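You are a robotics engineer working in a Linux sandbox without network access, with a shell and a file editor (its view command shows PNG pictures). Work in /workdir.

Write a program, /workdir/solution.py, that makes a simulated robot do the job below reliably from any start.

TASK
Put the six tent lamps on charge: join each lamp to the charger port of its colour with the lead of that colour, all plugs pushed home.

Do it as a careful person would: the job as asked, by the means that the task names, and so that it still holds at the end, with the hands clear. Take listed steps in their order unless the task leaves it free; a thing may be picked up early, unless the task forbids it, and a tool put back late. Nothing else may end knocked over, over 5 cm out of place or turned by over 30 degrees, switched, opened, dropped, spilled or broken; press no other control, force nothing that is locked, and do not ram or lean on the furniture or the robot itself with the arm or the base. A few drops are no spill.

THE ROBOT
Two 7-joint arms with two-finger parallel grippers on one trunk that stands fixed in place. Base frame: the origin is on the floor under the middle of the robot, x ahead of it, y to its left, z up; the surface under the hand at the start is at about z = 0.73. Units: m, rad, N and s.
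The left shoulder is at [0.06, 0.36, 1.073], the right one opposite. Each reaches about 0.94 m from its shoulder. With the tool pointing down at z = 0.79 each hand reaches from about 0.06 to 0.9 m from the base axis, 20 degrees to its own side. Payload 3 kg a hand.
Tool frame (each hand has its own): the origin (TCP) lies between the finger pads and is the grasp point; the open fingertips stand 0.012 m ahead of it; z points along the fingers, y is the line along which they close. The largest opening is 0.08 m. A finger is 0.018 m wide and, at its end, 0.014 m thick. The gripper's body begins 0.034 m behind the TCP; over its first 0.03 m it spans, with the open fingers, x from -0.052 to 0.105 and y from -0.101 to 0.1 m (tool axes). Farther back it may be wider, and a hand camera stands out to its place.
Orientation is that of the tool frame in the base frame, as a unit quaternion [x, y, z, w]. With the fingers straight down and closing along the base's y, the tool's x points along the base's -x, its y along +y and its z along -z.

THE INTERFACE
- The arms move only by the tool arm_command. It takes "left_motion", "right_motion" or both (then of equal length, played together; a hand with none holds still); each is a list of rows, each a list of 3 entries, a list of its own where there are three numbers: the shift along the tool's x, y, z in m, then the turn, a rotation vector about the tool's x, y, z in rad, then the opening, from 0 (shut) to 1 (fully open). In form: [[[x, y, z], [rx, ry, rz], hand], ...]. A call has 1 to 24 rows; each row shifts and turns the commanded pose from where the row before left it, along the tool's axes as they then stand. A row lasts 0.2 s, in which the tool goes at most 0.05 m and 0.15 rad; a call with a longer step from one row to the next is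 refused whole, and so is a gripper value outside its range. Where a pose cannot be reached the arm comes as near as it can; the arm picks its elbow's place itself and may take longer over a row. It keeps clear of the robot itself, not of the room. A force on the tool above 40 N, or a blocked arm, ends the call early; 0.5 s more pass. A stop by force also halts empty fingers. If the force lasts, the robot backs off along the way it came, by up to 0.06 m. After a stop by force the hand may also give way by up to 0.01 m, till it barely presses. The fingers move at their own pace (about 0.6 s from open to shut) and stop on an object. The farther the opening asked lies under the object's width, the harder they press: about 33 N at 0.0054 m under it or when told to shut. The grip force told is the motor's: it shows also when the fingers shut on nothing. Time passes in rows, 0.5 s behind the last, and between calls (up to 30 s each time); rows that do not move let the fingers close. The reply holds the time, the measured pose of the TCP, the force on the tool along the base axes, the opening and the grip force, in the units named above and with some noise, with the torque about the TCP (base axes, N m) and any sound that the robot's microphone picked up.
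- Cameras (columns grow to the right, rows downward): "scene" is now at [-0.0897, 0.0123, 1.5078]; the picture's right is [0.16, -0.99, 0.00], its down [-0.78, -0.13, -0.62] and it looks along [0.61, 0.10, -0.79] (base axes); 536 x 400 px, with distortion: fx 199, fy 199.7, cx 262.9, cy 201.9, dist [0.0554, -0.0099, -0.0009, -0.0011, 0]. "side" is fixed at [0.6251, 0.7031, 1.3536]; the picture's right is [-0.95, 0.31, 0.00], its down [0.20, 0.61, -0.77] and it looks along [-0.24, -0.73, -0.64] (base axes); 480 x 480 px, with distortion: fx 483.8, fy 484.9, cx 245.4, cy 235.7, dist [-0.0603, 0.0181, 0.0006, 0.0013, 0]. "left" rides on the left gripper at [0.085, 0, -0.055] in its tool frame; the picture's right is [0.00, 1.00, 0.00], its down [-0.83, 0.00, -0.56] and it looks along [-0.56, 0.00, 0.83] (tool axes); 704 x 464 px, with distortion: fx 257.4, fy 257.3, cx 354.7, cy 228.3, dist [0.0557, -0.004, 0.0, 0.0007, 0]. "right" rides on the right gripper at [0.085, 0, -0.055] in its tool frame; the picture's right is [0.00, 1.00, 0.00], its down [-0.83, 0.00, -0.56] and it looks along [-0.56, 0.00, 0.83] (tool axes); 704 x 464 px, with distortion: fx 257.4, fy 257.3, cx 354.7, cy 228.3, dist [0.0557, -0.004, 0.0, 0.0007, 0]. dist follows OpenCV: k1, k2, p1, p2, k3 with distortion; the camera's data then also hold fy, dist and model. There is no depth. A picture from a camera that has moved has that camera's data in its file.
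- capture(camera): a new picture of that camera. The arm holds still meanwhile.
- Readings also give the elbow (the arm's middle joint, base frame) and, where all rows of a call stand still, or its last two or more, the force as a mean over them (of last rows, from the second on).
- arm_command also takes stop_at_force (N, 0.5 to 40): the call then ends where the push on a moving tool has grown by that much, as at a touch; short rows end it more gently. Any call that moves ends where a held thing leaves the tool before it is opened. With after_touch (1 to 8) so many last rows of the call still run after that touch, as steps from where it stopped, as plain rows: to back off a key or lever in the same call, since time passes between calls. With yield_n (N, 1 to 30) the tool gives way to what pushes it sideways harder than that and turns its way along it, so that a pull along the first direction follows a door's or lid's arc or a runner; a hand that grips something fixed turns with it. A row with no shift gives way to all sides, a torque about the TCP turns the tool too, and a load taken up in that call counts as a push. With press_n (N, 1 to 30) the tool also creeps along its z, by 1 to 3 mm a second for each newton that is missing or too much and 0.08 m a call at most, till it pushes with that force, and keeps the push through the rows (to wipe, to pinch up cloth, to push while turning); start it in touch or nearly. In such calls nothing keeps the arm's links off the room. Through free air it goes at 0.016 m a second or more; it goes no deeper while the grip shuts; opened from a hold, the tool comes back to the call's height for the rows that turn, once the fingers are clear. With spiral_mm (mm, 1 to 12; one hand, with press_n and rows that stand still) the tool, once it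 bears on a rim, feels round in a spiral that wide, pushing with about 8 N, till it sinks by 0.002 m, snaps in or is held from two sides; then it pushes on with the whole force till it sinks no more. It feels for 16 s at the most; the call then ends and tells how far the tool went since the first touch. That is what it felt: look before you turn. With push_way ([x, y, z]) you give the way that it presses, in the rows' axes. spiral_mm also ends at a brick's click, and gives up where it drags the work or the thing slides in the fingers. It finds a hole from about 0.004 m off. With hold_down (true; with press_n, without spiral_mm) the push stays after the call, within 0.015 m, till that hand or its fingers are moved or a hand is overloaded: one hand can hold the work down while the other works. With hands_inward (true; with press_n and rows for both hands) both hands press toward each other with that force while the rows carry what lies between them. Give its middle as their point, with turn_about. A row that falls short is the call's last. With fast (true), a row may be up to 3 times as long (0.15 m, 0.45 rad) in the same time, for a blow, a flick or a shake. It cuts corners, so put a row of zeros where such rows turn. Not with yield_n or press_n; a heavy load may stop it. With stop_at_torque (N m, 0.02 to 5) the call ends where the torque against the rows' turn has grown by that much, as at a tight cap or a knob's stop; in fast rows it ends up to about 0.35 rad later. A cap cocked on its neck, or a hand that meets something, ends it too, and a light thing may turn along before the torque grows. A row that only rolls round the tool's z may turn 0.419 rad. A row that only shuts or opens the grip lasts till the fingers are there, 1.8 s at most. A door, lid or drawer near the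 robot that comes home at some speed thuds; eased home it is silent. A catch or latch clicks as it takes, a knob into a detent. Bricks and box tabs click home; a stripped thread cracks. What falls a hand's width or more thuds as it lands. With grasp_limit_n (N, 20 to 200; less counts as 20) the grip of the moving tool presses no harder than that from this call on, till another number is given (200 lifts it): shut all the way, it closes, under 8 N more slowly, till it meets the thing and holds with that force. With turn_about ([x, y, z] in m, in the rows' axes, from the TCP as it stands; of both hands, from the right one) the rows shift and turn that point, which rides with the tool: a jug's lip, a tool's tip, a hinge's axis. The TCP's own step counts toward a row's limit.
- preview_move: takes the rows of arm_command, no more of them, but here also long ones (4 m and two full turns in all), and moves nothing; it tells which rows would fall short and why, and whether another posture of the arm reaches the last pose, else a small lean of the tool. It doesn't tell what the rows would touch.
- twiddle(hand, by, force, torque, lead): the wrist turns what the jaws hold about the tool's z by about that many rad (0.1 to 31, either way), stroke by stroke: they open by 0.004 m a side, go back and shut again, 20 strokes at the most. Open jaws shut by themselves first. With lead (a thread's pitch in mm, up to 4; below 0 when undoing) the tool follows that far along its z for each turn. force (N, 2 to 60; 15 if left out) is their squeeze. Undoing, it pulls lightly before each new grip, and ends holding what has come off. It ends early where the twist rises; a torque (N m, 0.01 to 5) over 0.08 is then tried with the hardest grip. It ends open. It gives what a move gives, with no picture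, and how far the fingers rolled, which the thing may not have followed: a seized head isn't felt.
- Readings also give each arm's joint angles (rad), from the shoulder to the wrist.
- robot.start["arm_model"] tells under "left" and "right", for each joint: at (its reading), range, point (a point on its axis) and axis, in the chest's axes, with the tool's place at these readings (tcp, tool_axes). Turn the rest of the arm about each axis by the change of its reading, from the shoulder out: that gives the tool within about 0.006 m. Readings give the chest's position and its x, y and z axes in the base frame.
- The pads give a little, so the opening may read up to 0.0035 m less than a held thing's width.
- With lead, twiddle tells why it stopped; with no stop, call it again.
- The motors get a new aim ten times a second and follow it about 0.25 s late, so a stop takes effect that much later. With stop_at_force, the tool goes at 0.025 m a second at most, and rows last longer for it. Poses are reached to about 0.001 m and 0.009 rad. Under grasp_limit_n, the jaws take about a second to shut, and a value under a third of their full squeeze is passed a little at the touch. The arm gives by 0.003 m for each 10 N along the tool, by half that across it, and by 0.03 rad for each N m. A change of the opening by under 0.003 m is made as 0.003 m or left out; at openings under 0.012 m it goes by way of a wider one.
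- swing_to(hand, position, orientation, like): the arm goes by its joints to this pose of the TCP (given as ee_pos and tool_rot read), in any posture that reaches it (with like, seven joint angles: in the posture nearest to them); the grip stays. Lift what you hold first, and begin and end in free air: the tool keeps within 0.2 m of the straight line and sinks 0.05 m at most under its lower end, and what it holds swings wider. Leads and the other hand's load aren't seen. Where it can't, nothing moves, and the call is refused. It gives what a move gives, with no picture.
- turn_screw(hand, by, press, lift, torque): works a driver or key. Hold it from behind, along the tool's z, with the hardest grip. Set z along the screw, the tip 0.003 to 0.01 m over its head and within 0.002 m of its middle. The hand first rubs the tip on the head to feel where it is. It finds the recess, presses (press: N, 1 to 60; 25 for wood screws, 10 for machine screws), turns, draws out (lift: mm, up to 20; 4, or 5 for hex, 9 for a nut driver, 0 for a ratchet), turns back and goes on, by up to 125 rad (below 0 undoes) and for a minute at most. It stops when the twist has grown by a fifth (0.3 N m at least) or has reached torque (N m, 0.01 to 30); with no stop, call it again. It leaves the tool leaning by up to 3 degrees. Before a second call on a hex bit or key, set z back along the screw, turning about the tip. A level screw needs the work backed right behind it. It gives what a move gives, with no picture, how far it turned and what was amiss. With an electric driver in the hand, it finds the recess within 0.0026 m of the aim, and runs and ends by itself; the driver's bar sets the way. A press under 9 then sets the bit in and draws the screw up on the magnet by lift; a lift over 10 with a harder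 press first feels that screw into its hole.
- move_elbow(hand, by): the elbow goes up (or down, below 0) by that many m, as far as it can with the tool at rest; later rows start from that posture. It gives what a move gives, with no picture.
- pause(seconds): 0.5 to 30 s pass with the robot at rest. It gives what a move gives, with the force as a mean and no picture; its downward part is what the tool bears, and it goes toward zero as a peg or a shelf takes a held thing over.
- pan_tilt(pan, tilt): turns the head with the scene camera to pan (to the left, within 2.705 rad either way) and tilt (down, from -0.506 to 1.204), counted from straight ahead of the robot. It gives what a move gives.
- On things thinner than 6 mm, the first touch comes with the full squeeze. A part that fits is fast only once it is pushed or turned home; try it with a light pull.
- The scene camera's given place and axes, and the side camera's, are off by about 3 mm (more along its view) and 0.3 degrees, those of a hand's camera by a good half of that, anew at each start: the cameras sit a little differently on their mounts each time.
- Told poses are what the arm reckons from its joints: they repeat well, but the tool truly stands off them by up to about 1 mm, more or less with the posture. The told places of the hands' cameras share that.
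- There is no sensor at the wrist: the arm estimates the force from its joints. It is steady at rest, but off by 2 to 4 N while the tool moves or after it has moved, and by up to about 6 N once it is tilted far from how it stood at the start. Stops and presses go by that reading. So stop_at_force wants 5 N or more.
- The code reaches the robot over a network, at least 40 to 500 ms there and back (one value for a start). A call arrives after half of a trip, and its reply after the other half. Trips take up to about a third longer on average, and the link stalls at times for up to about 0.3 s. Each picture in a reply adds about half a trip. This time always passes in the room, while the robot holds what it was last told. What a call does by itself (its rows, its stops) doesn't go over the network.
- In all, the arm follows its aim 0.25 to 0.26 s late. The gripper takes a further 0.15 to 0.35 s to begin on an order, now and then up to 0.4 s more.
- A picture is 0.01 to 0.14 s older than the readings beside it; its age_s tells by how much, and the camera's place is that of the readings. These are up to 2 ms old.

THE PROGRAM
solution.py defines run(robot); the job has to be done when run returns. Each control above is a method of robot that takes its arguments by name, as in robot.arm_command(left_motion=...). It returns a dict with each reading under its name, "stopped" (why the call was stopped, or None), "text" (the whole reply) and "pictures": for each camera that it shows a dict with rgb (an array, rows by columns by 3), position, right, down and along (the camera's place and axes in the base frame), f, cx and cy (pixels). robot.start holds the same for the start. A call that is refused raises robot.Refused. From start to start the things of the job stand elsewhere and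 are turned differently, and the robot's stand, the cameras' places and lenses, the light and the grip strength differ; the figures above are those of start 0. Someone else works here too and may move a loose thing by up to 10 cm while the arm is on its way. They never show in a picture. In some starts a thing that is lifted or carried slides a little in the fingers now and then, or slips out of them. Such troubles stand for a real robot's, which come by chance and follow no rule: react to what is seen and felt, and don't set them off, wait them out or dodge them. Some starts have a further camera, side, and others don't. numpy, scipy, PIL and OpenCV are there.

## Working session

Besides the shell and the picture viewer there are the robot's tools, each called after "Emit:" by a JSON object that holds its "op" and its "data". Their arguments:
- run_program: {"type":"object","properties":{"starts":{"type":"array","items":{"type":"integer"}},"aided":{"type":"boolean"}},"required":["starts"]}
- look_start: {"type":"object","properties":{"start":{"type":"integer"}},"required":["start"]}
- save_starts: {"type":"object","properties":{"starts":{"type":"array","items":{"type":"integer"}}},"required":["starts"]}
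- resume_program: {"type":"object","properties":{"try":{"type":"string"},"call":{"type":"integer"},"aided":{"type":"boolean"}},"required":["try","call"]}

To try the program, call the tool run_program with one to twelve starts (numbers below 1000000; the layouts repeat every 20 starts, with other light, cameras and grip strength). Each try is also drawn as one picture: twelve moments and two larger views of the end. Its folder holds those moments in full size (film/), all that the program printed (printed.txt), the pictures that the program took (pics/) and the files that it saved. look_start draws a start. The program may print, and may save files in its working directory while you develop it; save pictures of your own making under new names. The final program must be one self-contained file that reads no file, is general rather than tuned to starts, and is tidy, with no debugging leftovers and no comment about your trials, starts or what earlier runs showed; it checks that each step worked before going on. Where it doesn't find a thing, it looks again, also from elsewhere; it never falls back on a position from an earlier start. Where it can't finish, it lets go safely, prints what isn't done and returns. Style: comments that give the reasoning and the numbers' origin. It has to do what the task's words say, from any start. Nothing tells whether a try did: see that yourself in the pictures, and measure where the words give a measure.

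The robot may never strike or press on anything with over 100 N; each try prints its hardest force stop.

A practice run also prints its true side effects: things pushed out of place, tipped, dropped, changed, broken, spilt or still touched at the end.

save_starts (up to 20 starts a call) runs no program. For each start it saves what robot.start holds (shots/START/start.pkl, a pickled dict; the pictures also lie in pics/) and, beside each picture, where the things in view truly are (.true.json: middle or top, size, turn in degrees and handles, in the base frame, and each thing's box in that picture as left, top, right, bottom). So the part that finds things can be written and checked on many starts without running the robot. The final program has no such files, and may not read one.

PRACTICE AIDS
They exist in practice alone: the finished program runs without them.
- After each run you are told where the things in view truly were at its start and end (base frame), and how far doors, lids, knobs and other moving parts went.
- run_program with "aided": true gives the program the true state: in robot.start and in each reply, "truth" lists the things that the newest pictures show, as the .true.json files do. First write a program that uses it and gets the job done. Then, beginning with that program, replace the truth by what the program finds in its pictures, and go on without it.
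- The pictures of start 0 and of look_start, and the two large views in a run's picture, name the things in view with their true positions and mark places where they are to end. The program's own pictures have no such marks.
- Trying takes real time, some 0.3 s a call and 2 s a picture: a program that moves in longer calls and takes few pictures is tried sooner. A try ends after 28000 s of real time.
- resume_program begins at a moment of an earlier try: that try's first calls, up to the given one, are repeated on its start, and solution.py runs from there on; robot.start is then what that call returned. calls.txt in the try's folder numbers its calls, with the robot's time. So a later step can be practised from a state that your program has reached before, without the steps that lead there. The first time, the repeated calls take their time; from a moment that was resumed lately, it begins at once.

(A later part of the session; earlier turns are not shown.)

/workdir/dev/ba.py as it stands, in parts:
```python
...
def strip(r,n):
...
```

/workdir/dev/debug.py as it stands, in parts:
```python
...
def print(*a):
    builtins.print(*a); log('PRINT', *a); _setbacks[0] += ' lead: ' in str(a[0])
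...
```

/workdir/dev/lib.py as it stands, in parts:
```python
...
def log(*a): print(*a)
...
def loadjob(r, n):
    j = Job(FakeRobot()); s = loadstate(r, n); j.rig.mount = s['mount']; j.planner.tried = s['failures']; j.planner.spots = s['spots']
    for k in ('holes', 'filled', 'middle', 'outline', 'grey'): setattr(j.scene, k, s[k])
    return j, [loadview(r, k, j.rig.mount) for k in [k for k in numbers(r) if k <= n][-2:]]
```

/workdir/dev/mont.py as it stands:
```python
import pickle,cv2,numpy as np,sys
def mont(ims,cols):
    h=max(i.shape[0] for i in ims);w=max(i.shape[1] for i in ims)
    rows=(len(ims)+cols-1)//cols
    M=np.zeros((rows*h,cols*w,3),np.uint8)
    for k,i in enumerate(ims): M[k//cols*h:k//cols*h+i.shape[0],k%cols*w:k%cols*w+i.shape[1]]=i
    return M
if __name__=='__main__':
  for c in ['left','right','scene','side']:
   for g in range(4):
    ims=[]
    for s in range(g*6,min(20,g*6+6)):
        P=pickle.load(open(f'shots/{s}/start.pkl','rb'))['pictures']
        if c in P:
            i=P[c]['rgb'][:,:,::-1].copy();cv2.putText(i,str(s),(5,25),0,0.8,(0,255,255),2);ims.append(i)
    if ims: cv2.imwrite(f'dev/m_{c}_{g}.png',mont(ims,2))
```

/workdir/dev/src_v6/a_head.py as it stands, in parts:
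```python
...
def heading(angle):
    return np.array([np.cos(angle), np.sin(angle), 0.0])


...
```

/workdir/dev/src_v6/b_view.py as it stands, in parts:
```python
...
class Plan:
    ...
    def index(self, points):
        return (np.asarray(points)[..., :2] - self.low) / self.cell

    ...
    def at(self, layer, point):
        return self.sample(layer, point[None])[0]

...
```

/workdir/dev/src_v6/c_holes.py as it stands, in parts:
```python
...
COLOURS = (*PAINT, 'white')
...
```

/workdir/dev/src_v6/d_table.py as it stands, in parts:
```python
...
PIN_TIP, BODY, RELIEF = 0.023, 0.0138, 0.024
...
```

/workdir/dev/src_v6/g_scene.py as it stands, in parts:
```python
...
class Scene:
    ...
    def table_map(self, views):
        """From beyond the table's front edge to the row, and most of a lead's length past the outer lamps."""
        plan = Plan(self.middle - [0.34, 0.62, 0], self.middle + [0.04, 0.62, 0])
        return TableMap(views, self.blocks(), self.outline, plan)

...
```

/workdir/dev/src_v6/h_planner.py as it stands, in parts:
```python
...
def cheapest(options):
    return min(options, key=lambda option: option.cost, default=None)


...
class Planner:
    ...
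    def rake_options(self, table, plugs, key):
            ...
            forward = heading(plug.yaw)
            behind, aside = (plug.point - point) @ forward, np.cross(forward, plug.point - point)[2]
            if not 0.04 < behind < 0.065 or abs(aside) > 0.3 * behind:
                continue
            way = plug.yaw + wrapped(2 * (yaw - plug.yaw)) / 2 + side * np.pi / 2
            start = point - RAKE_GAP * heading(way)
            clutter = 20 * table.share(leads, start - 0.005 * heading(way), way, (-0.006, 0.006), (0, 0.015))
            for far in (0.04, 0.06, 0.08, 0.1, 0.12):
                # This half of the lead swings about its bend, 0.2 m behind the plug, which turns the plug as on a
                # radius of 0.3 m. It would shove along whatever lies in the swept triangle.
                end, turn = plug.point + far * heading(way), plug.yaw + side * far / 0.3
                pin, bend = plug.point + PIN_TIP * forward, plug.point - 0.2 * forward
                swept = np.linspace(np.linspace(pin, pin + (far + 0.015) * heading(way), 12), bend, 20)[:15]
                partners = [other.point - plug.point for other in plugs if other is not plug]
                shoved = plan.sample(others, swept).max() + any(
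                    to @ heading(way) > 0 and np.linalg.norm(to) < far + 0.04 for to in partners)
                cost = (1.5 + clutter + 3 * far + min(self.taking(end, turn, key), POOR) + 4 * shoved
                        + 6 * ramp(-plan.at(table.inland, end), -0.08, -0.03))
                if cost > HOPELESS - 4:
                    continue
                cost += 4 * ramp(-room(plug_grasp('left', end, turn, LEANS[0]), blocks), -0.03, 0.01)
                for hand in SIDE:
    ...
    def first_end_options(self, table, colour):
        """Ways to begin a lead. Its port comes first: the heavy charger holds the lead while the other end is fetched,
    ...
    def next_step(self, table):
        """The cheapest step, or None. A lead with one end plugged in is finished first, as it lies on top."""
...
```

```bash
cd /workdir; cat src/i_job.py
```

```text
# -------------------------------------------------------------------------------------------------------------- doing

OVER_ALL = TABLE + 0.24     # the TCP is clear of the cables that arch over the lamps
AT_LATCH = 0.005            # how far a pin goes in before the latch resists
# Where the pin tries for its hole, which catches it from 2 mm off. The jaws centre the plug along y, so the doubt is
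# mostly along x.
PECKS = 0.003 * np.array([(0, 0, 0), (1, 0, 0), (-1, 0, 0), (2, 0, 0), (-2, 0, 0), (0, 1, 0), (0, -1, 0),
                          (1, 1, 0), (1, -1, 0), (-1, -1, 0), (-1, 1, 0), (3, 0, 0)])
ROUNDS = 3 * len(HOLES)     # for each plug: a step to prepare, one to connect and one to spare


class Job:
    """The steps, and the loop that chooses and makes them."""

    def __init__(self, robot):
        self.rig = Rig(robot)
        self.scene = Scene(self.rig)
        self.planner = Planner(self.rig, self.scene)
        self.holding = None         # the widths that the working hand may read while it holds something
        self.hold = USUAL_HOLD      # how the held plug sits in it
        self.to_press = set()       # the keys of plugs that are to be pushed once more
        self.loose = set()          # the keys of plugs that stand in their holes but have not snapped home

    # ---- taking hold

    def approach(self, hand, pose, opening):
        """Come down to a pose from above, while the other hand makes room."""
        rig, other = self.rig, OTHER[hand]
        rig.opening[hand] = opening
        above = rig.in_reach(hand, shifted(pose, (OVER_ALL - pose[2]) * UP))
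        must(rig.move_both({other: [parked(other)], hand: [above, pose]}), 'the hand could not get there')

    def feel_to(self, hand, grasp):
        """Go the last of the way to a grasp at 10 mm a second. A touch within 5 mm of it is the table."""
        rig = self.rig
        if not rig.move(hand, grasp, step=0.002, stop_at_force=TOUCH):
            must(np.linalg.norm((rig.pose(hand) - grasp)[:3]) < 0.005, 'something is under the fingers')
            rig.move_by(hand, 0.0005 * UP)        # so that the fingers don't scrape as they close

    def feel_down(self, hand, grasp, distance=0.02):
        """Begin to feel from higher than a plug is thick."""
        must(self.rig.move(hand, backed_off(grasp, distance)), 'the hand could not get down')
        self.feel_to(hand, grasp)

    def close(self, hand, widths):
        """Close, and check by the width what the jaws have."""
        width = self.rig.grip(hand, 0)
        must(any(low < width < high for low, high in widths), 'the jaws closed on the wrong width')
        self.holding = widths

    def pick_plug(self, option):
        """Take a lying plug. It is looked at from close by, and again between the fingers, because someone may have
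        moved it and because the hand can shift it by its cable on the way there."""
        rig, scene, hand, plug = self.rig, self.scene, option.hand, option.plug

        def grasp(ahead=0.0):
            pose = plug_grasp(hand, plug.point + ahead * heading(plug.yaw), plug.yaw, option.lean)
            pose[3] = rig.aim[hand][3] + wrapped(pose[3] - rig.aim[hand][3])
            return pose

        self.approach(hand, backed_off(plug_grasp(hand, plug.point, plug.yaw, option.lean), 0.065), PLUG_OPENING)
        plug = scene.same_plug(hand, plug, 0.012)       # farther off, the room round it has to be judged anew
        must(plug, 'the plug is not where it was')
        self.feel_down(hand, grasp(option.run_up))
        if option.run_up:
            self.feel_to(hand, shifted(grasp(), 0.0005 * UP))
        for _ in range(2):
            before, now = plug, scene.same_plug(hand, plug, 0.03 if option.run_up else 0.02)
            # In the fingers' shadow a poor fit misleads, but by no more than 4 mm.
            if now and (now.quality > 0.82 or np.linalg.norm(now.point - plug.point) > 0.005):
                plug = now
            if np.linalg.norm(plug.point - before.point) < 0.0025:      # within the room that the fingertips have
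                break
            if option.run_up:
                self.feel_to(hand, shifted(grasp(), 0.0005 * UP))
            else:
                rig.move_by(hand, 0.004 * UP)
                self.feel_down(hand, grasp(), 0.005)
        self.close(hand, PLUG_WIDTHS)
        self.hold = hold_of(plug.point, plug.yaw, rig.pose(hand))

    # ---- carrying

    def carry(self, hand, *way, smooth=False, step=0.045):
        """Move with something in the jaws, and check that it is still there."""
        rig = self.rig
        way = [rig.in_reach(hand, pose) for pose in way]
        done = rig.glide(hand, *way) if smooth else rig.move(hand, *way, step=step)
        must(rig.width(hand) > self.holding[0][0], 'the lead slipped out')
        must(done, 'the hand was held up')

    def carry_upright(self, hand, *places):
        """Take the held plug's tip through these places near the row, at a pace that doesn't swing its cable."""
        self.carry(hand, *(upright(self.hold, place) for place in places), step=0.03)

    def lift(self, hand, height, **options):
        self.carry(hand, shifted(self.rig.aim[hand], height * UP), **options)

    def lift_out(self, option, table):
        """Lift the held plug till the whole lead hangs free."""
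        hand, middle, lie = option.hand, self.scene.middle, table.lie(option.key[1])
        self.lift(hand, 0.1)        # the palm is then over the lamps and free to turn
        if lie.covered:
            # Lifted on the spot, it would stand the other lead on end, to topple over the table's edge.
            top = pose_at(self.planner.way_out(option, lie).point - HANG)
            self.carry(hand, pose_at([*top[:2], OVER_ALL]), step=0.02)
        else:
            # Straight up from the other plug, so as not to drag the other leads, but well clear of edge and row.
            ahead = np.clip(option.partner[0], middle[0] - 0.21, middle[0] - 0.12)
            top = pose_at([ahead, option.partner[1], TABLE + 0.03] - HANG)
        self.carry(hand, top, smooth=True)

    def lay_out(self, hand, key, table):
        """Lay the plug that hangs from the hand on a clear spot, and go on to the port. Gives the pose in which the
        lead hung over that spot."""
        port, spot = self.scene.holes[key], self.planner.free_spot(table, key[1], hand)
        self.planner.spots[key[1]].append(spot)
        touch = pose_at([*spot.point[:2], TABLE] - HANG)
        hanging = shifted(touch, 0.03 * UP)
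        self.carry(hand, hanging, smooth=True)
        # The plug lands slowly on its pin. Going down and halfway to the port then lays it with its pin outward.
        self.carry(hand, shifted(touch, -(0.01 + spot.knot) * UP), step=0.004)
        self.carry(hand, shifted(touch, (port - spot.point) * [0.5, 0.4, 0] - (0.15 + spot.knot / 3) * UP), step=0.02)
        self.rig.swing_out_elbow(hand)
        self.carry_upright(hand, port + [-0.02, 0.05 * spot.side, 0.075])
        return hanging

    def to_port(self, option, table):
        """Plug the held end into its port. Where the cable has come to lie across the port, lay it another way."""
        hand, key = option.hand, option.key
        self.lift_out(option, table)
        for tries_left in (2, 1, 0):
            hanging = self.lay_out(hand, key, table)
            if self.sight_hole(hand, key) or not tries_left:
                break
            self.lift(hand, 0.1)
            self.carry(hand, hanging, smooth=True)
        self.plug_in(hand, key)

    def to_lamp(self, hand, key):
        """Take the second plug over the row, so that the slack falls behind it, clear of the open holes. The way
        stays within 0.35 m of the port, so the cable is never taut."""
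        port, lamp, start = self.scene.holes[mate(key)], self.scene.holes[key], self.rig.aim[hand]
        self.carry(hand, shifted(start, 0.1 * UP), pose_at([port[0] - 0.12, (start[1] + port[1]) / 2, TABLE + 0.34]))
        self.rig.swing_out_elbow(hand)
        between = 0.6 * port + 0.4 * lamp
        way = [between + 0.29 * UP, between + [0.11, 0, 0.24]]
        for _ in range(2):      # coming from behind once more draws the slack off the hole
            self.carry_upright(hand, *way, lamp + [0.1, 0, 0.11], lamp + 0.09 * UP)
            bare = self.sight_hole(hand, key)
            way, lamp = [lamp + 0.09 * UP], self.scene.holes[key]
            if bare:
                break
        # The slack may hang lower than the pin. Coming down behind the lamp's rim keeps it from under the plug.
        self.carry_upright(hand, lamp + [0.03, 0, 0.045], lamp + [0.03, 0, 0.01])
        self.plug_in(hand, key)

    def put_down(self, hand, colour, table):
        """Lower the held plug onto a clear spot, lying as it was taken."""
        rig, spot = self.rig, self.planner.free_spot(table, colour, hand)
        pose = shifted(plug_grasp(hand, spot.point, spot.yaw, self.hold.lean), 0.003 * UP)
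        rig.rise(hand, OVER_ALL)
        rig.move(hand, shifted(pose, 0.2 * UP), shifted(pose, 0.015 * UP))
        rig.move(hand, pose, step=0.004, stop_at_force=TOUCH)

    def drop_cable(self, hand, colour):
        """Let go of a cable just over the table. It can stay hanging on top of a pad, so the jaws open wide and the
        hand looks at itself: drawn on the table's plane, a cable so near the camera is thicker than a plug, and covers
        more than twice the 900 mm2 of the lead's two plugs."""
        rig, low = self.rig, self.rig.aim[hand]
        self.holding = None
        rig.grip(hand, FULL_OPENING)
        for along in SIDE[hand] * np.array([-0.16, 0.16, -0.16]):
            rig.move(hand, shifted(low, 0.1 * UP), rig.in_reach(hand, pose_at(low[:3] + 0.22 * UP, 0, 45 * DEG)))
            table = self.scene.table_map([rig.look(hand)])
            if table.lumps(table.layers[colour]).sum() * table.plan.cell ** 2 < 0.002:
                return
            low = shifted(low, [0, along, 0])     # brought straight down, the lead could topple over the edge
            rig.move(hand, rig.in_reach(hand, low), step=0.02)

    # ---- plugging in

    def sight_hole(self, hand, key):
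        """Hover over the hole, high enough to see it past the pin, and tell whether it is there and bare: a cable
        across it would be caught under the plug. If it has been moved, follow it."""
        holes = self.scene.holes
        for _ in range(3):
            self.carry_upright(hand, holes[key] + 0.055 * UP)
            view = self.rig.look(hand)
            pixel = find_holes(view, self.scene.grey[hand]).get(key)
            if pixel is None:
                break
            # So flat a view fixes y to 1 mm, as the survey does, but x only to 10 mm.
            off = view.on_plane(pixel, FACE[key[0]]) - holes[key]
            if abs(off[0]) < 0.014 and abs(off[1]) < 0.004:
                holes[key] = holes[key] + off * [0, 0.5, 0]
                return True
            holes[key] = holes[key] + off
        return False

    def feel_for_hole(self, hand, key):
        """Get the pin into the hole; gives the height of the hand with the tip level with the face.

        A lamp stands loose in its rack and would rock along with a pin that rubs over it, so the pin only dabs. A
        touch 10 mm beside the hole tells where the face is, even if the plug has slid in the fingers."""
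        rig, level = self.rig, upright(self.hold, self.scene.holes[key])
        beside = shifted(level, [-0.01, 0, 0])
        self.carry(hand, shifted(beside, 0.01 * UP), step=0.02)
        rig.move(hand, shifted(beside, -0.012 * UP), step=0.002, stop_at_force=TOUCH)
        must(rig.reading['stopped'], f'the {key[0]} was not felt')
        must(abs(rig.pose(hand)[2] - level[2]) < 0.007, 'the plug sits wrongly in the fingers')
        level[2] = rig.pose(hand)[2]
        for offset in PECKS:
            # Asked 5 mm down, the pin goes 3 mm into the hole, or stays on the face with 12 N. The poses are doubled
            # so that the arm, which follows a row late, doesn't cut the corners.
            lifted, above = rig.aim[hand].copy(), shifted(level, offset + 0.003 * UP)
            lifted[2] = above[2]
            dab = lifted, lifted, above, above, shifted(above, -0.008 * UP)
            must(rig.move(hand, *dab, step=0.004), 'the hand was held up')
            if rig.pose(hand)[2] < level[2] - 0.0017:
                return level[2]
        raise Setback('the pin did not find the hole')

    def push(self, hand, rest):
        """Push down till the latch snaps, and once more to seat the plug; tells whether it snapped. Each 3 mm of aim
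        add 6 N, so the push ends at 32 N at the most, which is enough for any push fit.

        A side force jams the pin, so the hand gives way by the arm's own 0.15 mm a newton to what passes the 3 N by
        which the reading may be off. The force counts from the reading at rest."""
        rig, since = self.rig, len(self.rig.sounds)
        for _ in range(8):
            force = rig.force(hand) - rest
            shift = 0.00015 * (force - force.clip(-3, 3)) * [1, 1, 0] - 0.003 * UP
            if force[2] > (14 if rig.heard('snap', since) else 26) or not rig.move_by(hand, shift):
                break
        rig.move(hand, rig.pose(hand))      # take the force off
        return rig.heard('snap', since)

    def reach_standing(self, hand, key):
        """Bring the open hand in front of a plug that stands in its hole."""
        rig, grasp = self.rig, upright(USUAL_HOLD, self.scene.holes[key] - PIN * UP)
        self.approach(hand, pose_at(grasp[:3] + [-0.12, 0, 0.2]), STANDING_OPENING)
        rig.swing_out_elbow(hand)
        must(rig.move(hand, shifted(grasp, BACK_OUT + 0.01 * UP), shifted(grasp, 0.4 * BACK_OUT)),
             'the hand could not get there')

    def grip_standing(self, hand, key, depth):
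        """Close on a plug that stands so deep in its hole; gives the force reading before that."""
        rig, self.hold = self.rig, USUAL_HOLD
        must(rig.move(hand, upright(self.hold, self.scene.holes[key] - depth * UP), step=0.01), 'the hand was held up')
        rest = rig.force(hand)
        try:
            self.close(hand, PLUG_WIDTHS)
        finally:
            if rig.width(hand) < PLUG_WIDTHS[0][0]:       # there is no plug after all
                self.scene.filled.discard(key)
        return rest

    def let_go(self, hand):
        self.holding = None
        self.rig.grip(hand, STANDING_OPENING)

    def pull_out(self, hand, key):
        """Draw the held plug out of a port. Its pop is no sign that another plug came loose."""
        since = len(self.rig.sounds)
        self.scene.filled.remove(key)
        self.lift(hand, 0.025, step=0.005)
        del self.rig.sounds[since:]

    def leave_standing(self, hand):
        self.let_go(hand)
        self.rig.move_by(hand, BACK_OUT)

    def plug_in(self, hand, key):
        """Stand the held plug in its hole and push it home: it has to snap, and to sink by its pin's length."""
        rig = self.rig
        rest, since = rig.force(hand), len(rig.sounds)
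        face = self.feel_for_hole(hand, key)
        for keys in (self.scene.filled, self.loose, self.to_press):
            keys.add(key)
        home = self.push(hand, rest) and rig.pose(hand)[2] < face - PIN + 0.001
        for _ in range(2):
            if not home:
                # The plug is askew, the fingertips have met the face, or a cable has to be squeezed aside. Let go, the
                # plug stands straight in the hole and can be taken anew; lifted, it would take a lamp along.
                self.let_go(hand)
                home = self.push(hand, self.grip_standing(hand, key, AT_LATCH))
        if rig.heard('snap', since):      # a latch snaps only once, however often the plug is pushed after that
            self.loose.remove(key)
        if home:
            self.to_press.remove(key)
        elif key[0] == 'port':
            self.pull_out(hand, key)
            raise Setback('the plug did not go home')
        self.leave_standing(hand)

    # ---- the steps

    def connect(self, option, table):
        self.pick_plug(option)
        if mate(option.key) in self.scene.filled:
            self.to_lamp(option.hand, option.key)
        else:
            self.to_port(option, table)

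    def lay_again(self, option, table):
        """The free plug can't be taken: pull the other one out of its port and lay the lead anew."""
        self.reach_standing(option.hand, option.key)
        self.grip_standing(option.hand, option.key, PIN)
        self.pull_out(option.hand, option.key)
        self.to_port(option, table)

    def rake(self, option, table):
        """No plug can be taken where it lies: push one into the open with the shut fingertips. The hand leans away
        from the row as it comes down, then straightens, which lifts its camera over what lies ahead."""
        rig, hand, way = self.rig, option.hand, heading(option.way)

        def at(distance, height, pitch=AWAY):
            return tips_at(hand, option.at + distance * way + height * UP, option.way + np.pi, pitch)

        self.approach(hand, at(-RAKE_GAP, 0.07), 0)
        start = shifted(at(-RAKE_GAP, 0), self.scene.cable_shift(hand, option.key[1], option.at))
        # The tips must neither scrape nor pass over the middle of the cable, 2 mm up. The arm's pose is too unsure
        # for that, so the height comes from a touch on the table: a slow one, as both are hard.
        self.feel_down(hand, shifted(start, 0.002 * UP))
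        rig.move(hand, shifted(start, -0.002 * UP), step=0.0004, stop_at_force=TOUCH)
        height = rig.pose(hand)[2] - start[2] + 0.0008
        must(height < 0.0035, 'something is under the fingers')
        rig.move(hand, shifted(start, height * UP))
        stroke = at(0.01, height), at(0.04, height, -8 * DEG), at(option.far, height, -8 * DEG)
        pushed = rig.move(hand, *stroke, step=0.005, stop_at_force=1.5 * TOUCH)
        back = shifted(rig.aim[hand], -0.003 * way)       # off the cable, which would ride up with the fingers
        rig.move(hand, back, shifted(back, 0.06 * UP), step=0.015)
        must(pushed, 'the rake was held up')
        self.planner.tried.append(option)     # in case the next map shows the lead where it was

    def move_lead(self, option, table):
        """No plug can be taken where it lies: lift the lead by its cable and lay it out in the open. Its lower plug
        lands slowly. The hand then goes sideways by less than it goes down, so that nothing is dragged."""
        hand, colour, length = option.hand, option.key[1], option.length
        first, last = self.planner.free_line(table, colour, hand, 0.7 * length)
        self.approach(hand, shifted(option.grasp, 0.07 * UP), CABLE_OPENING)
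        self.feel_down(hand, shifted(option.grasp, self.scene.cable_shift(hand, colour, option.at)))
        self.close(hand, CABLE_WIDTHS)
        touch = pose_at(first + (length + PIN_TIP + RELIEF + 0.003) * UP)
        self.lift(hand, 0.12)
        self.carry(hand, shifted(touch, 0.04 * UP), smooth=True)
        self.carry(hand, shifted(touch, -0.02 * UP), step=0.006)
        self.carry(hand, pose_at(last + 0.026 * UP), step=0.025)      # the fingertips stop a plug's thickness up
        self.drop_cable(hand, colour)

    def press_again(self, option, table):
        """Push on a plug that may not be home. It is taken halfway between the latch and home, which suits both."""
        hand, key = option.hand, option.key
        self.to_press.remove(key)
        self.reach_standing(hand, key)
        if self.push(hand, self.grip_standing(hand, key, (AT_LATCH + PIN) / 2)):
            self.loose.discard(key)
        self.leave_standing(hand)

    # ---- the whole job

    def withdraw(self, hand, colour, table):
        """End a step, however it went: nothing in the jaws, both arms up and in their first posture."""
        rig, middle = self.rig, self.scene.middle
        if self.holding == PLUG_WIDTHS and rig.width(hand) > PLUG_WIDTHS[0][0]:
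            self.put_down(hand, colour, table)
        self.holding = None
        if rig.opening[hand] == 0:
            rig.grip(hand, CABLE_OPENING)
        rig.rise(hand, OVER_ALL + 0.05)       # a swing may sink by so much
        rig.opening[hand] = PLUG_OPENING
        for each in (hand, OTHER[hand]):      # on the way to the next look, and two palms' widths apart
            rig.settle(each, pose_at([middle[0] - 0.12, middle[1] + 0.22 * SIDE[each], OVER_ALL + 0.06], 0, 15 * DEG))

    def choose(self, views):
        """The next step and the map it was chosen on. If none is good, look from nearer the table's edge too, and
        then from farther to the sides."""
        scene = self.scene
        for elsewhere in (((-0.15, 0), 0.14), ((-0.1, 0), 0.36), None):
            scene.review_holes(views[-2:])
            table = scene.table_map(views)
            option = self.planner.next_step(table)
            if not elsewhere or len(scene.filled) == len(HOLES) or option and option.cost < POOR:
                break
            views = views + scene.look_down(*elsewhere)
        if option is None and self.to_press & scene.filled:
            key = min(self.to_press & scene.filled)
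            hand = min(SIDE, key=lambda hand: self.planner.hole_strain(hand, key))
            option = Record(step='press_again', hand=hand, key=key, at=scene.holes[key])
        return option, table

    def work(self):
        scene = self.scene
        views = scene.find_row()
        for _ in range(ROUNDS):
            option, table = self.choose(views)
            if option is None:
                return
            since, failed = len(self.rig.sounds), False
            try:
                getattr(self, option.step)(option, table)
            except Setback as setback:
                print(f'{option.key[1]} lead: {setback}')
                self.planner.tried.append(option)
                failed = True
            finally:
                self.withdraw(option.hand, option.key[1], table)
            if failed or len(scene.filled) == len(HOLES):     # has a hole been moved, or is one open after all?
                scene.review_holes(scene.look_at_row())
            if self.rig.heard('pop', since):                  # the sound of a plug that leaves its latch
                self.to_press |= scene.filled
            views = scene.look_down()

    def undone(self):
        for kind, colour in HOLES:
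            if (kind, colour) not in self.scene.filled:
                yield f'no plug in the {colour} {kind}'
            elif (kind, colour) in self.loose:
                yield f'the plug in the {colour} {kind} has not snapped home'


def run(robot):
    job = Job(robot)
    try:
        job.work()
    except Exception as error:      # whatever ends the work, the hands are cleared and the state is told
        print(f'Stopped: {error}')
    job.rig.move_both({hand: [parked(hand)] for hand in SIDE})
    print('\n'.join(f'Not done: {what}.' for what in job.undone()) or 'All six lamps are on charge.')
```

```bash
cd /workdir; python3 - <<'E'
p='src/h_planner.py'
s=open(p).read()
old=s[s.index("                # This half of the lead swings about its bend"):s.index("                partners = [")]
new='''                # This half of the lead swings as on a radius of 0.3 m, which turns the plug. It would shove along
                # whatever lies in the swept sector, as far back as the lead's bend, 0.2 m behind the plug.
                end, turn = plug.point + far * heading(way), plug.yaw + side * far / 0.3
                pin, pivot = plug.point + PIN_TIP * forward, plug.point - PIVOT * forward
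                swept = np.linspace(np.linspace(pin, pin + (far + 0.015) * heading(way), 12), pivot, 30)[:NSW]
'''
open('dev/h_try.py','w').write(s.replace(old,new))
E
cat > dev/t43.py <<'E'
"""decisions with the old and new swept zone"""
from lib import *
import lib,re
Old=Planner
g=dict(vars(lib)); exec(open('/workdir/dev/h_try.py').read(),g); New=g['Planner']
def desc(o): return None if o is None else f"{o.step} {o.hand} {o.key[1]} {o.cost:.2f} at {np.round(o.at[:2],3)}"+(f" way {np.degrees(o.way):.0f} far {o.far}" if o.step=='rake' else '')
runs=sum([sorted(glob.glob(f'/workdir/runs/{a}')) for a in sys.argv[1:]],[])
for r in runs:
    name=r.split('/')[-1]
    for l in open(r+'/log.txt'):
        if not (l.startswith('STEP rake') or l.startswith('STEP move_lead')) or 'call' not in l: continue
        n=int(l.split()[-1])
        try: j,v=loadjob(name,n)
        except Exception as e: print(name,n,'skip',e); continue
        t=j.scene.table_map(v)
        print(name,n,'OLD',desc(j.planner.next_step(t)))
        for pv,ns in ((0.3,19),(0.4,15)):
            g['PIVOT'],g['NSW']=pv,ns
            p=New(j.rig,j.scene); p.tried=j.planner.tried; p.spots=j.planner.spots
            print(name,n,f'{pv}',desc(p.next_step(t)),flush=True)
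E
cd dev; (timeout 550 python3 t43.py 036_start216 '036_start20*' 036_start210 > o1.txt 2>&1 &) ; timeout 550 python3 t43.py '036_start21[2-5]' '036_start21[7-9]' > o2.txt 2>&1; sleep 5; cat o1.txt o2.txt
```

```text
036_start216 206 OLD rake right red 2.52 at [ 0.593 -0.12 ] way 180 far 0.1
036_start216 206 0.3 rake right blue 2.67 at [0.581 0.07 ] way -177 far 0.1
036_start216 206 0.4 rake right blue 2.67 at [0.581 0.07 ] way -177 far 0.1
036_start216 221 OLD rake left blue 2.70 at [0.58  0.082] way -179 far 0.1
036_start216 221 0.3 rake left blue 2.70 at [0.58  0.082] way -179 far 0.1
036_start216 221 0.4 rake left blue 2.70 at [0.58  0.082] way -179 far 0.1
036_start216 296 OLD move_lead right orange 5.85 at [ 0.514 -0.416]
036_start216 296 0.3 move_lead right orange 5.85 at [ 0.514 -0.416]
036_start216 296 0.4 move_lead right orange 5.85 at [ 0.514 -0.416]
036_start216 376 OLD move_lead right orange 3.93 at [ 0.506 -0.441]
036_start216 376 0.3 move_lead right orange 3.93 at [ 0.506 -0.441]
036_start216 376 0.4 move_lead right orange 3.93 at [ 0.506 -0.441]
036_start202 147 OLD rake left blue 4.02 at [0.678 0.152] way -180 far 0.08
036_start202 147 0.3 rake left blue 4.02 at [0.678 0.152] way -180 far 0.08
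036_start202 147 0.4 rake left blue 4.02 at [0.678 0.152] way -180 far 0.08
036_start202 222 OLD move_lead right red 6.11 at [ 0.702 -0.237]
036_start202 222 0.3 move_lead right red 6.11 at [ 0.702 -0.237]
036_start202 222 0.4 move_lead right red 6.11 at [ 0.702 -0.237]
036_start206 138 OLD rake left blue 2.96 at [0.625 0.137] way -168 far 0.1
036_start206 138 0.3 rake left blue 2.96 at [0.625 0.137] way -168 far 0.1
036_start206 138 0.4 rake left blue 2.96 at [0.625 0.137] way -168 far 0.1
036_start206 335 OLD rake right red 3.08 at [ 0.629 -0.06 ] way 170 far 0.08
036_start206 335 0.3 rake right red 3.08 at [ 0.629 -0.06 ] way 170 far 0.08
036_start206 335 0.4 rake right red 3.08 at [ 0.629 -0.06 ] way 170 far 0.08
036_start208 273 OLD rake left blue 3.45 at [0.674 0.105] way -169 far 0.08
036_start208 273 0.3 rake left blue 3.45 at [0.674 0.105] way -169 far 0.08
036_start208 273 0.4 rake left blue 3.45 at [0.674 0.105] way -169 far 0.08
036_start208 379 OLD rake right red 3.95 at [ 0.689 -0.12 ] way 176 far 0.1
036_start208 379 0.3 rake right red 3.95 at [ 0.689 -0.12 ] way 176 far 0.1
036_start208 379 0.4 rake right red 3.95 at [ 0.689 -0.12 ] way 176 far 0.1
036_start210 289 OLD rake left blue 2.68 at [0.479 0.152] way -180 far 0.08
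036_start210 289 0.3 rake left blue 2.68 at [0.479 0.152] way -180 far 0.08
036_start210 289 0.4 rake left blue 2.68 at [0.479 0.152] way -180 far 0.08
036_start210 364 OLD rake left red 3.09 at [ 0.479 -0.063] way 182 far 0.08
036_start210 364 0.3 rake left red 3.09 at [ 0.479 -0.063] way 182 far 0.08
036_start210 364 0.4 rake left red 3.09 at [ 0.479 -0.063] way 182 far 0.08
036_start212 254 OLD rake right blue 2.28 at [0.489 0.119] way -182 far 0.1
036_start212 254 0.3 rake right blue 2.28 at [0.489 0.119] way -182 far 0.1
036_start212 254 0.4 rake right blue 2.28 at [0.489 0.119] way -182 far 0.1
036_start212 349 OLD rake right red 4.53 at [ 0.476 -0.191] way 181 far 0.08
036_start212 349 0.3 rake right red 4.53 at [ 0.476 -0.191] way 181 far 0.08
036_start212 349 0.4 rake right red 4.53 at [ 0.476 -0.191] way 181 far 0.08
036_start213 133 OLD rake left red 2.17 at [ 0.524 -0.018] way 176 far 0.08
036_start213 133 0.3 rake left red 2.17 at [ 0.524 -0.018] way 176 far 0.08
036_start213 133 0.4 rake left red 2.17 at [ 0.524 -0.018] way 176 far 0.08
036_start213 392 OLD rake left blue 2.54 at [0.528 0.199] way -180 far 0.08
036_start213 392 0.3 rake left blue 2.54 at [0.528 0.199] way -180 far 0.08
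036_start213 392 0.4 rake left blue 2.54 at [0.528 0.199] way -180 far 0.08
036_start214 192 OLD rake left red 3.02 at [0.535 0.016] way 184 far 0.1
036_start214 192 0.3 rake left red 3.02 at [0.535 0.016] way 184 far 0.1
036_start214 192 0.4 rake left red 3.02 at [0.535 0.016] way 184 far 0.1
036_start214 271 OLD move_lead left blue 6.18 at [0.544 0.459]
036_start214 271 0.3 move_lead left blue 6.18 at [0.544 0.459]
036_start214 271 0.4 move_lead left blue 6.18 at [0.544 0.459]
036_start214 438 OLD rake left white 5.70 at [0.493 0.206] way -202 far 0.04
036_start214 438 0.3 rake left white 5.70 at [0.493 0.206] way -202 far 0.04
036_start214 438 0.4 rake left white 5.70 at [0.493 0.206] way -202 far 0.04
036_start214 525 OLD rake left blue 4.25 at [0.504 0.121] way 169 far 0.06
036_start214 525 0.3 rake left blue 4.25 at [0.504 0.121] way 169 far 0.06
036_start214 525 0.4 rake left blue 4.25 at [0.504 0.121] way 169 far 0.06
036_start215 332 OLD rake right blue 2.10 at [0.475 0.089] way -180 far 0.08
036_start215 332 0.3 rake right blue 2.10 at [0.475 0.089] way -180 far 0.08
036_start215 332 0.4 rake right blue 2.10 at [0.475 0.089] way -180 far 0.08
036_start215 407 OLD rake left red 2.79 at [ 0.5   -0.095] way 187 far 0.1
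036_start215 407 0.3 rake left red 2.79 at [ 0.5   -0.095] way 187 far 0.1
036_start215 407 0.4 rake left red 2.79 at [ 0.5   -0.095] way 187 far 0.1
036_start217 211 OLD rake left blue 2.69 at [0.552 0.278] way -183 far 0.1
036_start217 211 0.3 rake left blue 2.69 at [0.552 0.278] way -183 far 0.1
036_start217 211 0.4 rake left blue 2.69 at [0.552 0.278] way -183 far 0.1
036_start217 347 OLD rake left red 2.03 at [ 0.501 -0.011] way 175 far 0.06
036_start217 347 0.3 rake left red 2.03 at [ 0.501 -0.011] way 175 far 0.06
036_start217 347 0.4 rake left red 2.03 at [ 0.501 -0.011] way 175 far 0.06
036_start218 133 OLD rake left blue 2.10 at [0.523 0.196] way -172 far 0.08
036_start218 133 0.3 rake left blue 2.10 at [0.523 0.196] way -172 far 0.08
036_start218 133 0.4 rake left blue 2.10 at [0.523 0.196] way -172 far 0.08
036_start219 136 OLD rake left red 2.97 at [ 0.544 -0.02 ] way 180 far 0.1
036_start219 136 0.3 rake left red 2.97 at [ 0.544 -0.02 ] way 180 far 0.1
036_start219 136 0.4 rake left red 2.97 at [ 0.544 -0.02 ] way 180 far 0.1
036_start219 425 OLD rake left blue 2.13 at [0.485 0.42 ] way -157 far 0.06
036_start219 425 0.3 rake left blue 2.13 at [0.485 0.42 ] way -157 far 0.06
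036_start219 425 0.4 rake left blue 2.13 at [0.485 0.42 ] way -157 far 0.06
```

```bash
cd /workdir/dev; cat > t44.py <<'E'
from lib import *
import lib,re
g=dict(vars(lib)); exec(open('/workdir/dev/h_try.py').read(),g); New=g['Planner']
def desc(o): return None if o is None else f"{o.step} {o.hand} {o.key[1]} {o.cost:.2f} at {np.round(o.at[:2],3)}"+(f" way {np.degrees(o.way):.0f} far {o.far}" if o.step=='rake' else '')
for r in ['036_start216','030_start116']+[x.split('/')[-1] for x in glob.glob('/workdir/runs/02[67]_start[357]6')]:
    print(r); steps=[l for l in open(f'/workdir/runs/{r}/log.txt') if l.startswith('STEP')] if os.path.exists(f'/workdir/runs/{r}/log.txt') else []
    for l in steps: print('   ',l.strip()[:130])
    rk=[l for l in steps if l.startswith('STEP rake')]
    if not rk: continue
    n=int(rk[0].split()[-1])
    try: j,v=loadjob(r,n)
    except Exception as e: print('skip',e); continue
    t=j.scene.table_map(v)
    for c in COLOURS:
        if ('port',c) in j.scene.filled: continue
        print(' ',c,'OLD',desc(cheapest(j.planner.first_end_options(t,c))))
        for pv,ns in ((0.3,19),(0.4,15)):
            g['PIVOT'],g['NSW']=pv,ns
            p=New(j.rig,j.scene); p.tried=j.planner.tried; p.spots=j.planner.spots
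            print(' ',c,pv,desc(cheapest(p.first_end_options(t,c))),flush=True)
E
timeout 550 python3 t44.py
```

```text
036_start216
    STEP connect right ('port', 'green') cost 0.71 at [ 0.431 -0.117] buried 0 1.00 lean 45 call 12
    STEP connect right ('lamp', 'green') cost 0.73 at [ 0.499 -0.116] buried 0 1.00 lean 35 call 43
    STEP connect left ('port', 'yellow') cost 1.4 at [ 0.427 -0.036] buried 0 1.00 lean 45 call 71
    STEP connect left ('lamp', 'yellow') cost 0.39 at [0.488 0.089] buried 0 1.00 lean 35 call 103
    STEP connect left ('port', 'white') cost 0.74 at [0.512 0.003] buried 0 1.00 lean 45 call 130
    STEP connect right ('lamp', 'white') cost 0.65 at [0.488 0.034] buried 0 1.00 lean 35 call 163
    STEP rake right ('port', 'red') cost 2.52 at [ 0.593 -0.12 ] buried 0 1.00 lean 0 way -180 0.1 call 206
    STEP rake left ('port', 'blue') cost 2.7 at [0.58  0.082] buried 0 1.00 lean 0 way -179 0.1 call 221
    STEP connect left ('port', 'blue') cost 0.99 at [0.482 0.026] buried 0 1.00 lean 45 call 236
    STEP connect right ('lamp', 'blue') cost 0.83 at [0.496 0.079] buried 0 1.00 lean 35 call 268
    STEP move_lead right ('port', 'orange') cost 5.85 at [ 0.514 -0.416] buried 0 1.00 lean 0 call 296
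    STEP connect right ('port', 'red') cost 0.93 at [ 0.462 -0.077] buried 0 1.00 lean 45 call 314
    STEP connect left ('lamp', 'red') cost 0.95 at [ 0.482 -0.061] buried 0 1.00 lean 35 call 347
    STEP move_lead right ('port', 'orange') cost 3.93 at [ 0.506 -0.441] buried 0 1.00 lean 0 call 376
    STEP connect right ('port', 'orange') cost 1.08 at [ 0.506 -0.076] buried 0 1.00 lean 35 call 395
    STEP lay_again right ('port', 'orange') cost 4.5 at [ 0.685 -0.149] buried 0 1.00 lean 0 call 425
    STEP lay_again right ('port', 'orange') cost 6.0 at [ 0.685 -0.149] buried 0 nan lean 0 call 455
    STEP lay_again right ('port', 'orange') cost 7.5 at [ 0.685 -0.149] buried 0 1.00 lean 0 call 487
    STEP lay_again right ('port', 'orange') cost 9.0 at [ 0.685 -0.149] buried 0 nan lean 0 call 517
    STEP lay_again right ('port', 'orange') cost 9.0 at [ 0.685 -0.149] buried 0 nan lean 0 call 520
    STEP lay_again right ('port', 'orange') cost 9.0 at [ 0.685 -0.149] buried 0 nan lean 0 call 523
    STEP lay_again right ('port', 'orange') cost 10.5 at [ 0.685 -0.149] buried 0 1.00 lean 0 call 555
    STEP lay_again right ('port', 'orange') cost 10.5 at [ 0.685 -0.149] buried 0 1.00 lean 0 call 558
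    STEP lay_again right ('port', 'orange') cost 10.5 at [ 0.685 -0.149] buried 0 1.00 lean 0 call 561
    STEP none 11
    STEP none 11
    STEP none 11
    STEP none 11
    STEP none 11
    STEP none 11
  red OLD rake right red 2.52 at [ 0.593 -0.12 ] way 180 far 0.1
  red 0.3 move_lead right red 4.59 at [ 0.595 -0.297]
  red 0.4 move_lead right red 4.59 at [ 0.595 -0.297]
  orange OLD rake right orange 3.36 at [ 0.535 -0.243] way 212 far 0.04
  orange 0.3 rake right orange 3.36 at [ 0.535 -0.243] way 212 far 0.04
  orange 0.4 rake right orange 3.36 at [ 0.535 -0.243] way 212 far 0.04
  blue OLD rake right blue 2.67 at [0.581 0.07 ] way -177 far 0.1
  blue 0.3 rake right blue 2.67 at [0.581 0.07 ] way -177 far 0.1
  blue 0.4 rake right blue 2.67 at [0.581 0.07 ] way -177 far 0.1
030_start116
026_start56
    STEP connect right ('port', 'green') cost 0.68 at [ 0.432 -0.118] buried 0 1.00 lean 45 call 12
    STEP connect right ('lamp', 'green') cost 0.76 at [ 0.502 -0.116] buried 0 1.00 lean 35 call 43
    STEP connect right ('port', 'white') cost 1.45 at [0.513 0.004] buried 0 1.00 lean 35 call 71
    STEP connect right ('lamp', 'white') cost 0.49 at [ 0.499 -0.263] buried 0 1.00 lean 35 call 102
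    STEP connect left ('port', 'yellow') cost 1.52 at [ 0.429 -0.037] buried 0 1.00 lean 45 call 129
    STEP connect left ('lamp', 'yellow') cost 0.7 at [0.501 0.041] buried 0 1.00 lean 35 call 160
    STEP rake right ('port', 'red') cost 2.33 at [ 0.595 -0.117] buried 0 1.00 lean 0 way -179 0.1 call 187
    STEP rake left ('port', 'blue') cost 2.85 at [0.58  0.095] buried 0 1.00 lean 0 way -174 0.1 call 200
    STEP connect left ('port', 'blue') cost 1.05 at [0.495 0.019] buried 0 1.00 lean 45 call 213
    STEP connect right ('lamp', 'blue') cost 0.99 at [0.511 0.075] buried 0 1.00 lean 35 call 245
    STEP rake right ('port', 'orange') cost 4.28 at [ 0.54  -0.364] buried 0 1.00 lean 0 way 171 0.06 call 272
    STEP connect right ('port', 'red') cost 0.59 at [ 0.462 -0.078] buried 0 1.00 lean 45 call 285
    STEP connect left ('lamp', 'red') cost 1.01 at [ 0.484 -0.147] buried 0 1.00 lean 35 call 316
    STEP move_lead right ('port', 'orange') cost 4.16 at [ 0.442 -0.395] buried 0 1.00 lean 0 call 342
    STEP move_lead right ('port', 'orange') cost 3.9 at [ 0.525 -0.58 ] buried 0 1.00 lean 0 call 361
    STEP connect right ('port', 'orange') cost 1.77 at [ 0.521 -0.076] buried 0 1.00 lean 35 call 380
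    STEP connect right ('port', 'orange') cost 2.26 at [ 0.522 -0.11 ] buried 0 1.00 lean 35 call 393
    STEP connect right ('lamp', 'orange') cost 0.48 at [ 0.51  -0.342] buried 0 1.00 lean 35 call 432
    STEP none 12
  red OLD rake right red 2.28 at [ 0.595 -0.122] way 178 far 0.1
  red 0.3 move_lead right red 4.32 at [ 0.597 -0.297]
  red 0.4 move_lead right red 4.32 at [ 0.597 -0.297]
  orange OLD rake right orange 3.41 at [ 0.537 -0.244] way 214 far 0.04
  orange 0.3 rake right orange 3.41 at [ 0.537 -0.244] way 214 far 0.04
  orange 0.4 rake right orange 3.41 at [ 0.537 -0.244] way 214 far 0.04
  blue OLD rake right blue 2.71 at [0.582 0.074] way -177 far 0.1
  blue 0.3 rake right blue 2.71 at [0.582 0.074] way -177 far 0.1
  blue 0.4 rake right blue 2.71 at [0.582 0.074] way -177 far 0.1
027_start76
    STEP connect right ('port', 'green') cost 0.7 at [ 0.431 -0.115] buried 0 1.00 lean 45 call 12
    STEP connect left ('lamp', 'green') cost 0.81 at [ 0.51  -0.123] buried 0 1.00 lean 35 call 43
    STEP connect right ('port', 'white') cost 1.46 at [0.512 0.006] buried 0 1.00 lean 35 call 70
    STEP connect right ('lamp', 'white') cost 0.42 at [ 0.498 -0.265] buried 0 1.00 lean 35 call 101
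    STEP connect left ('port', 'yellow') cost 1.38 at [ 0.427 -0.035] buried 0 1.00 lean 45 call 128
    STEP connect left ('lamp', 'yellow') cost 0.48 at [0.493 0.043] buried 0 1.00 lean 35 call 159
    STEP rake right ('port', 'red') cost 2.27 at [ 0.594 -0.119] buried 0 1.00 lean 0 way 178 0.1 call 186
    STEP rake left ('port', 'blue') cost 2.78 at [0.581 0.078] buried 0 1.00 lean 0 way -175 0.1 call 199
    STEP connect left ('port', 'blue') cost 1.0 at [0.481 0.025] buried 0 1.00 lean 45 call 212
    STEP connect right ('lamp', 'blue') cost 0.77 at [0.485 0.083] buried 0 1.00 lean 35 call 245
    STEP move_lead right ('port', 'orange') cost 5.69 at [ 0.514 -0.414] buried 0 1.00 lean 0 call 272
    STEP connect right ('port', 'red') cost 5.73 at [ 0.466 -0.071] buried 2 0.43 lean 45 call 290
    STEP connect left ('lamp', 'red') cost 1.08 at [ 0.499 -0.184] buried 0 1.00 lean 35 call 331
    STEP connect right ('port', 'orange') cost 0.65 at [ 0.499 -0.232] buried 0 1.00 lean 35 call 357
    STEP connect right ('lamp', 'orange') cost 0.2 at [ 0.48  -0.026] buried 0 1.00 lean 45 call 396
    STEP none 12
  red OLD rake right red 2.27 at [ 0.594 -0.119] way 178 far 0.1
  red 0.3 move_lead right red 4.34 at [ 0.596 -0.296]
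  red 0.4 move_lead right red 4.34 at [ 0.596 -0.296]
  orange OLD rake right orange 3.34 at [ 0.535 -0.241] way 213 far 0.04
  orange 0.3 rake right orange 3.34 at [ 0.535 -0.241] way 213 far 0.04
  orange 0.4 rake right orange 3.34 at [ 0.535 -0.241] way 213 far 0.04
  blue OLD rake left blue 2.71 at [0.581 0.077] way -177 far 0.1
  blue 0.3 rake left blue 2.71 at [0.581 0.077] way -177 far 0.1
  blue 0.4 rake left blue 2.71 at [0.581 0.077] way -177 far 0.1
```

```bash
cd /workdir; python3 - <<'E'
p='src/h_planner.py'
s=open(p).read()
old=s[s.index("                # This half of the lead swings about its bend"):s.index("                partners = [")]
new='''                # The plug turns as on a radius of 0.3 m, and the lead's bend, 0.18 m behind it, follows by half. The
                # cable between them would shove along whatever lies in the strip that it sweeps.
                end, turn = plug.point + far * heading(way), plug.yaw + side * far / 0.3
                stroke = np.linspace(0, (far + 0.015) * heading(way), 12)
                swept = plug.point + np.linspace(PIN_TIP * forward + stroke, -0.18 * forward + stroke / 2, 15)
'''
open(p,'w').write(s.replace(old,new))
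E
cd dev; cp ../src/h_planner.py h_try.py; sed -i 's/for pv,ns in ((0.3,19),(0.4,15))/for pv,ns in ()/' t44.py; timeout 500 python3 t44.py | grep -v STEP; cd ..; cat src/[a-y]_*.py > solution.py; python3 -m py_compile solution.py && rm -rf __pycache__; awk 'length>120' solution.py; python3 -m pyflakes solution.py 2>/dev/null
```

```text
036_start216
  red OLD move_lead right red 4.59 at [ 0.595 -0.297]
  orange OLD rake right orange 3.36 at [ 0.535 -0.243] way 212 far 0.04
  blue OLD rake right blue 2.67 at [0.581 0.07 ] way -177 far 0.1
030_start116
026_start56
  red OLD move_lead right red 4.32 at [ 0.597 -0.297]
  orange OLD rake right orange 3.41 at [ 0.537 -0.244] way 214 far 0.04
  blue OLD rake right blue 2.71 at [0.582 0.074] way -177 far 0.1
027_start76
  red OLD move_lead right red 4.34 at [ 0.596 -0.296]
  orange OLD rake right orange 3.34 at [ 0.535 -0.241] way 213 far 0.04
  blue OLD rake left blue 2.71 at [0.581 0.077] way -177 far 0.1
```

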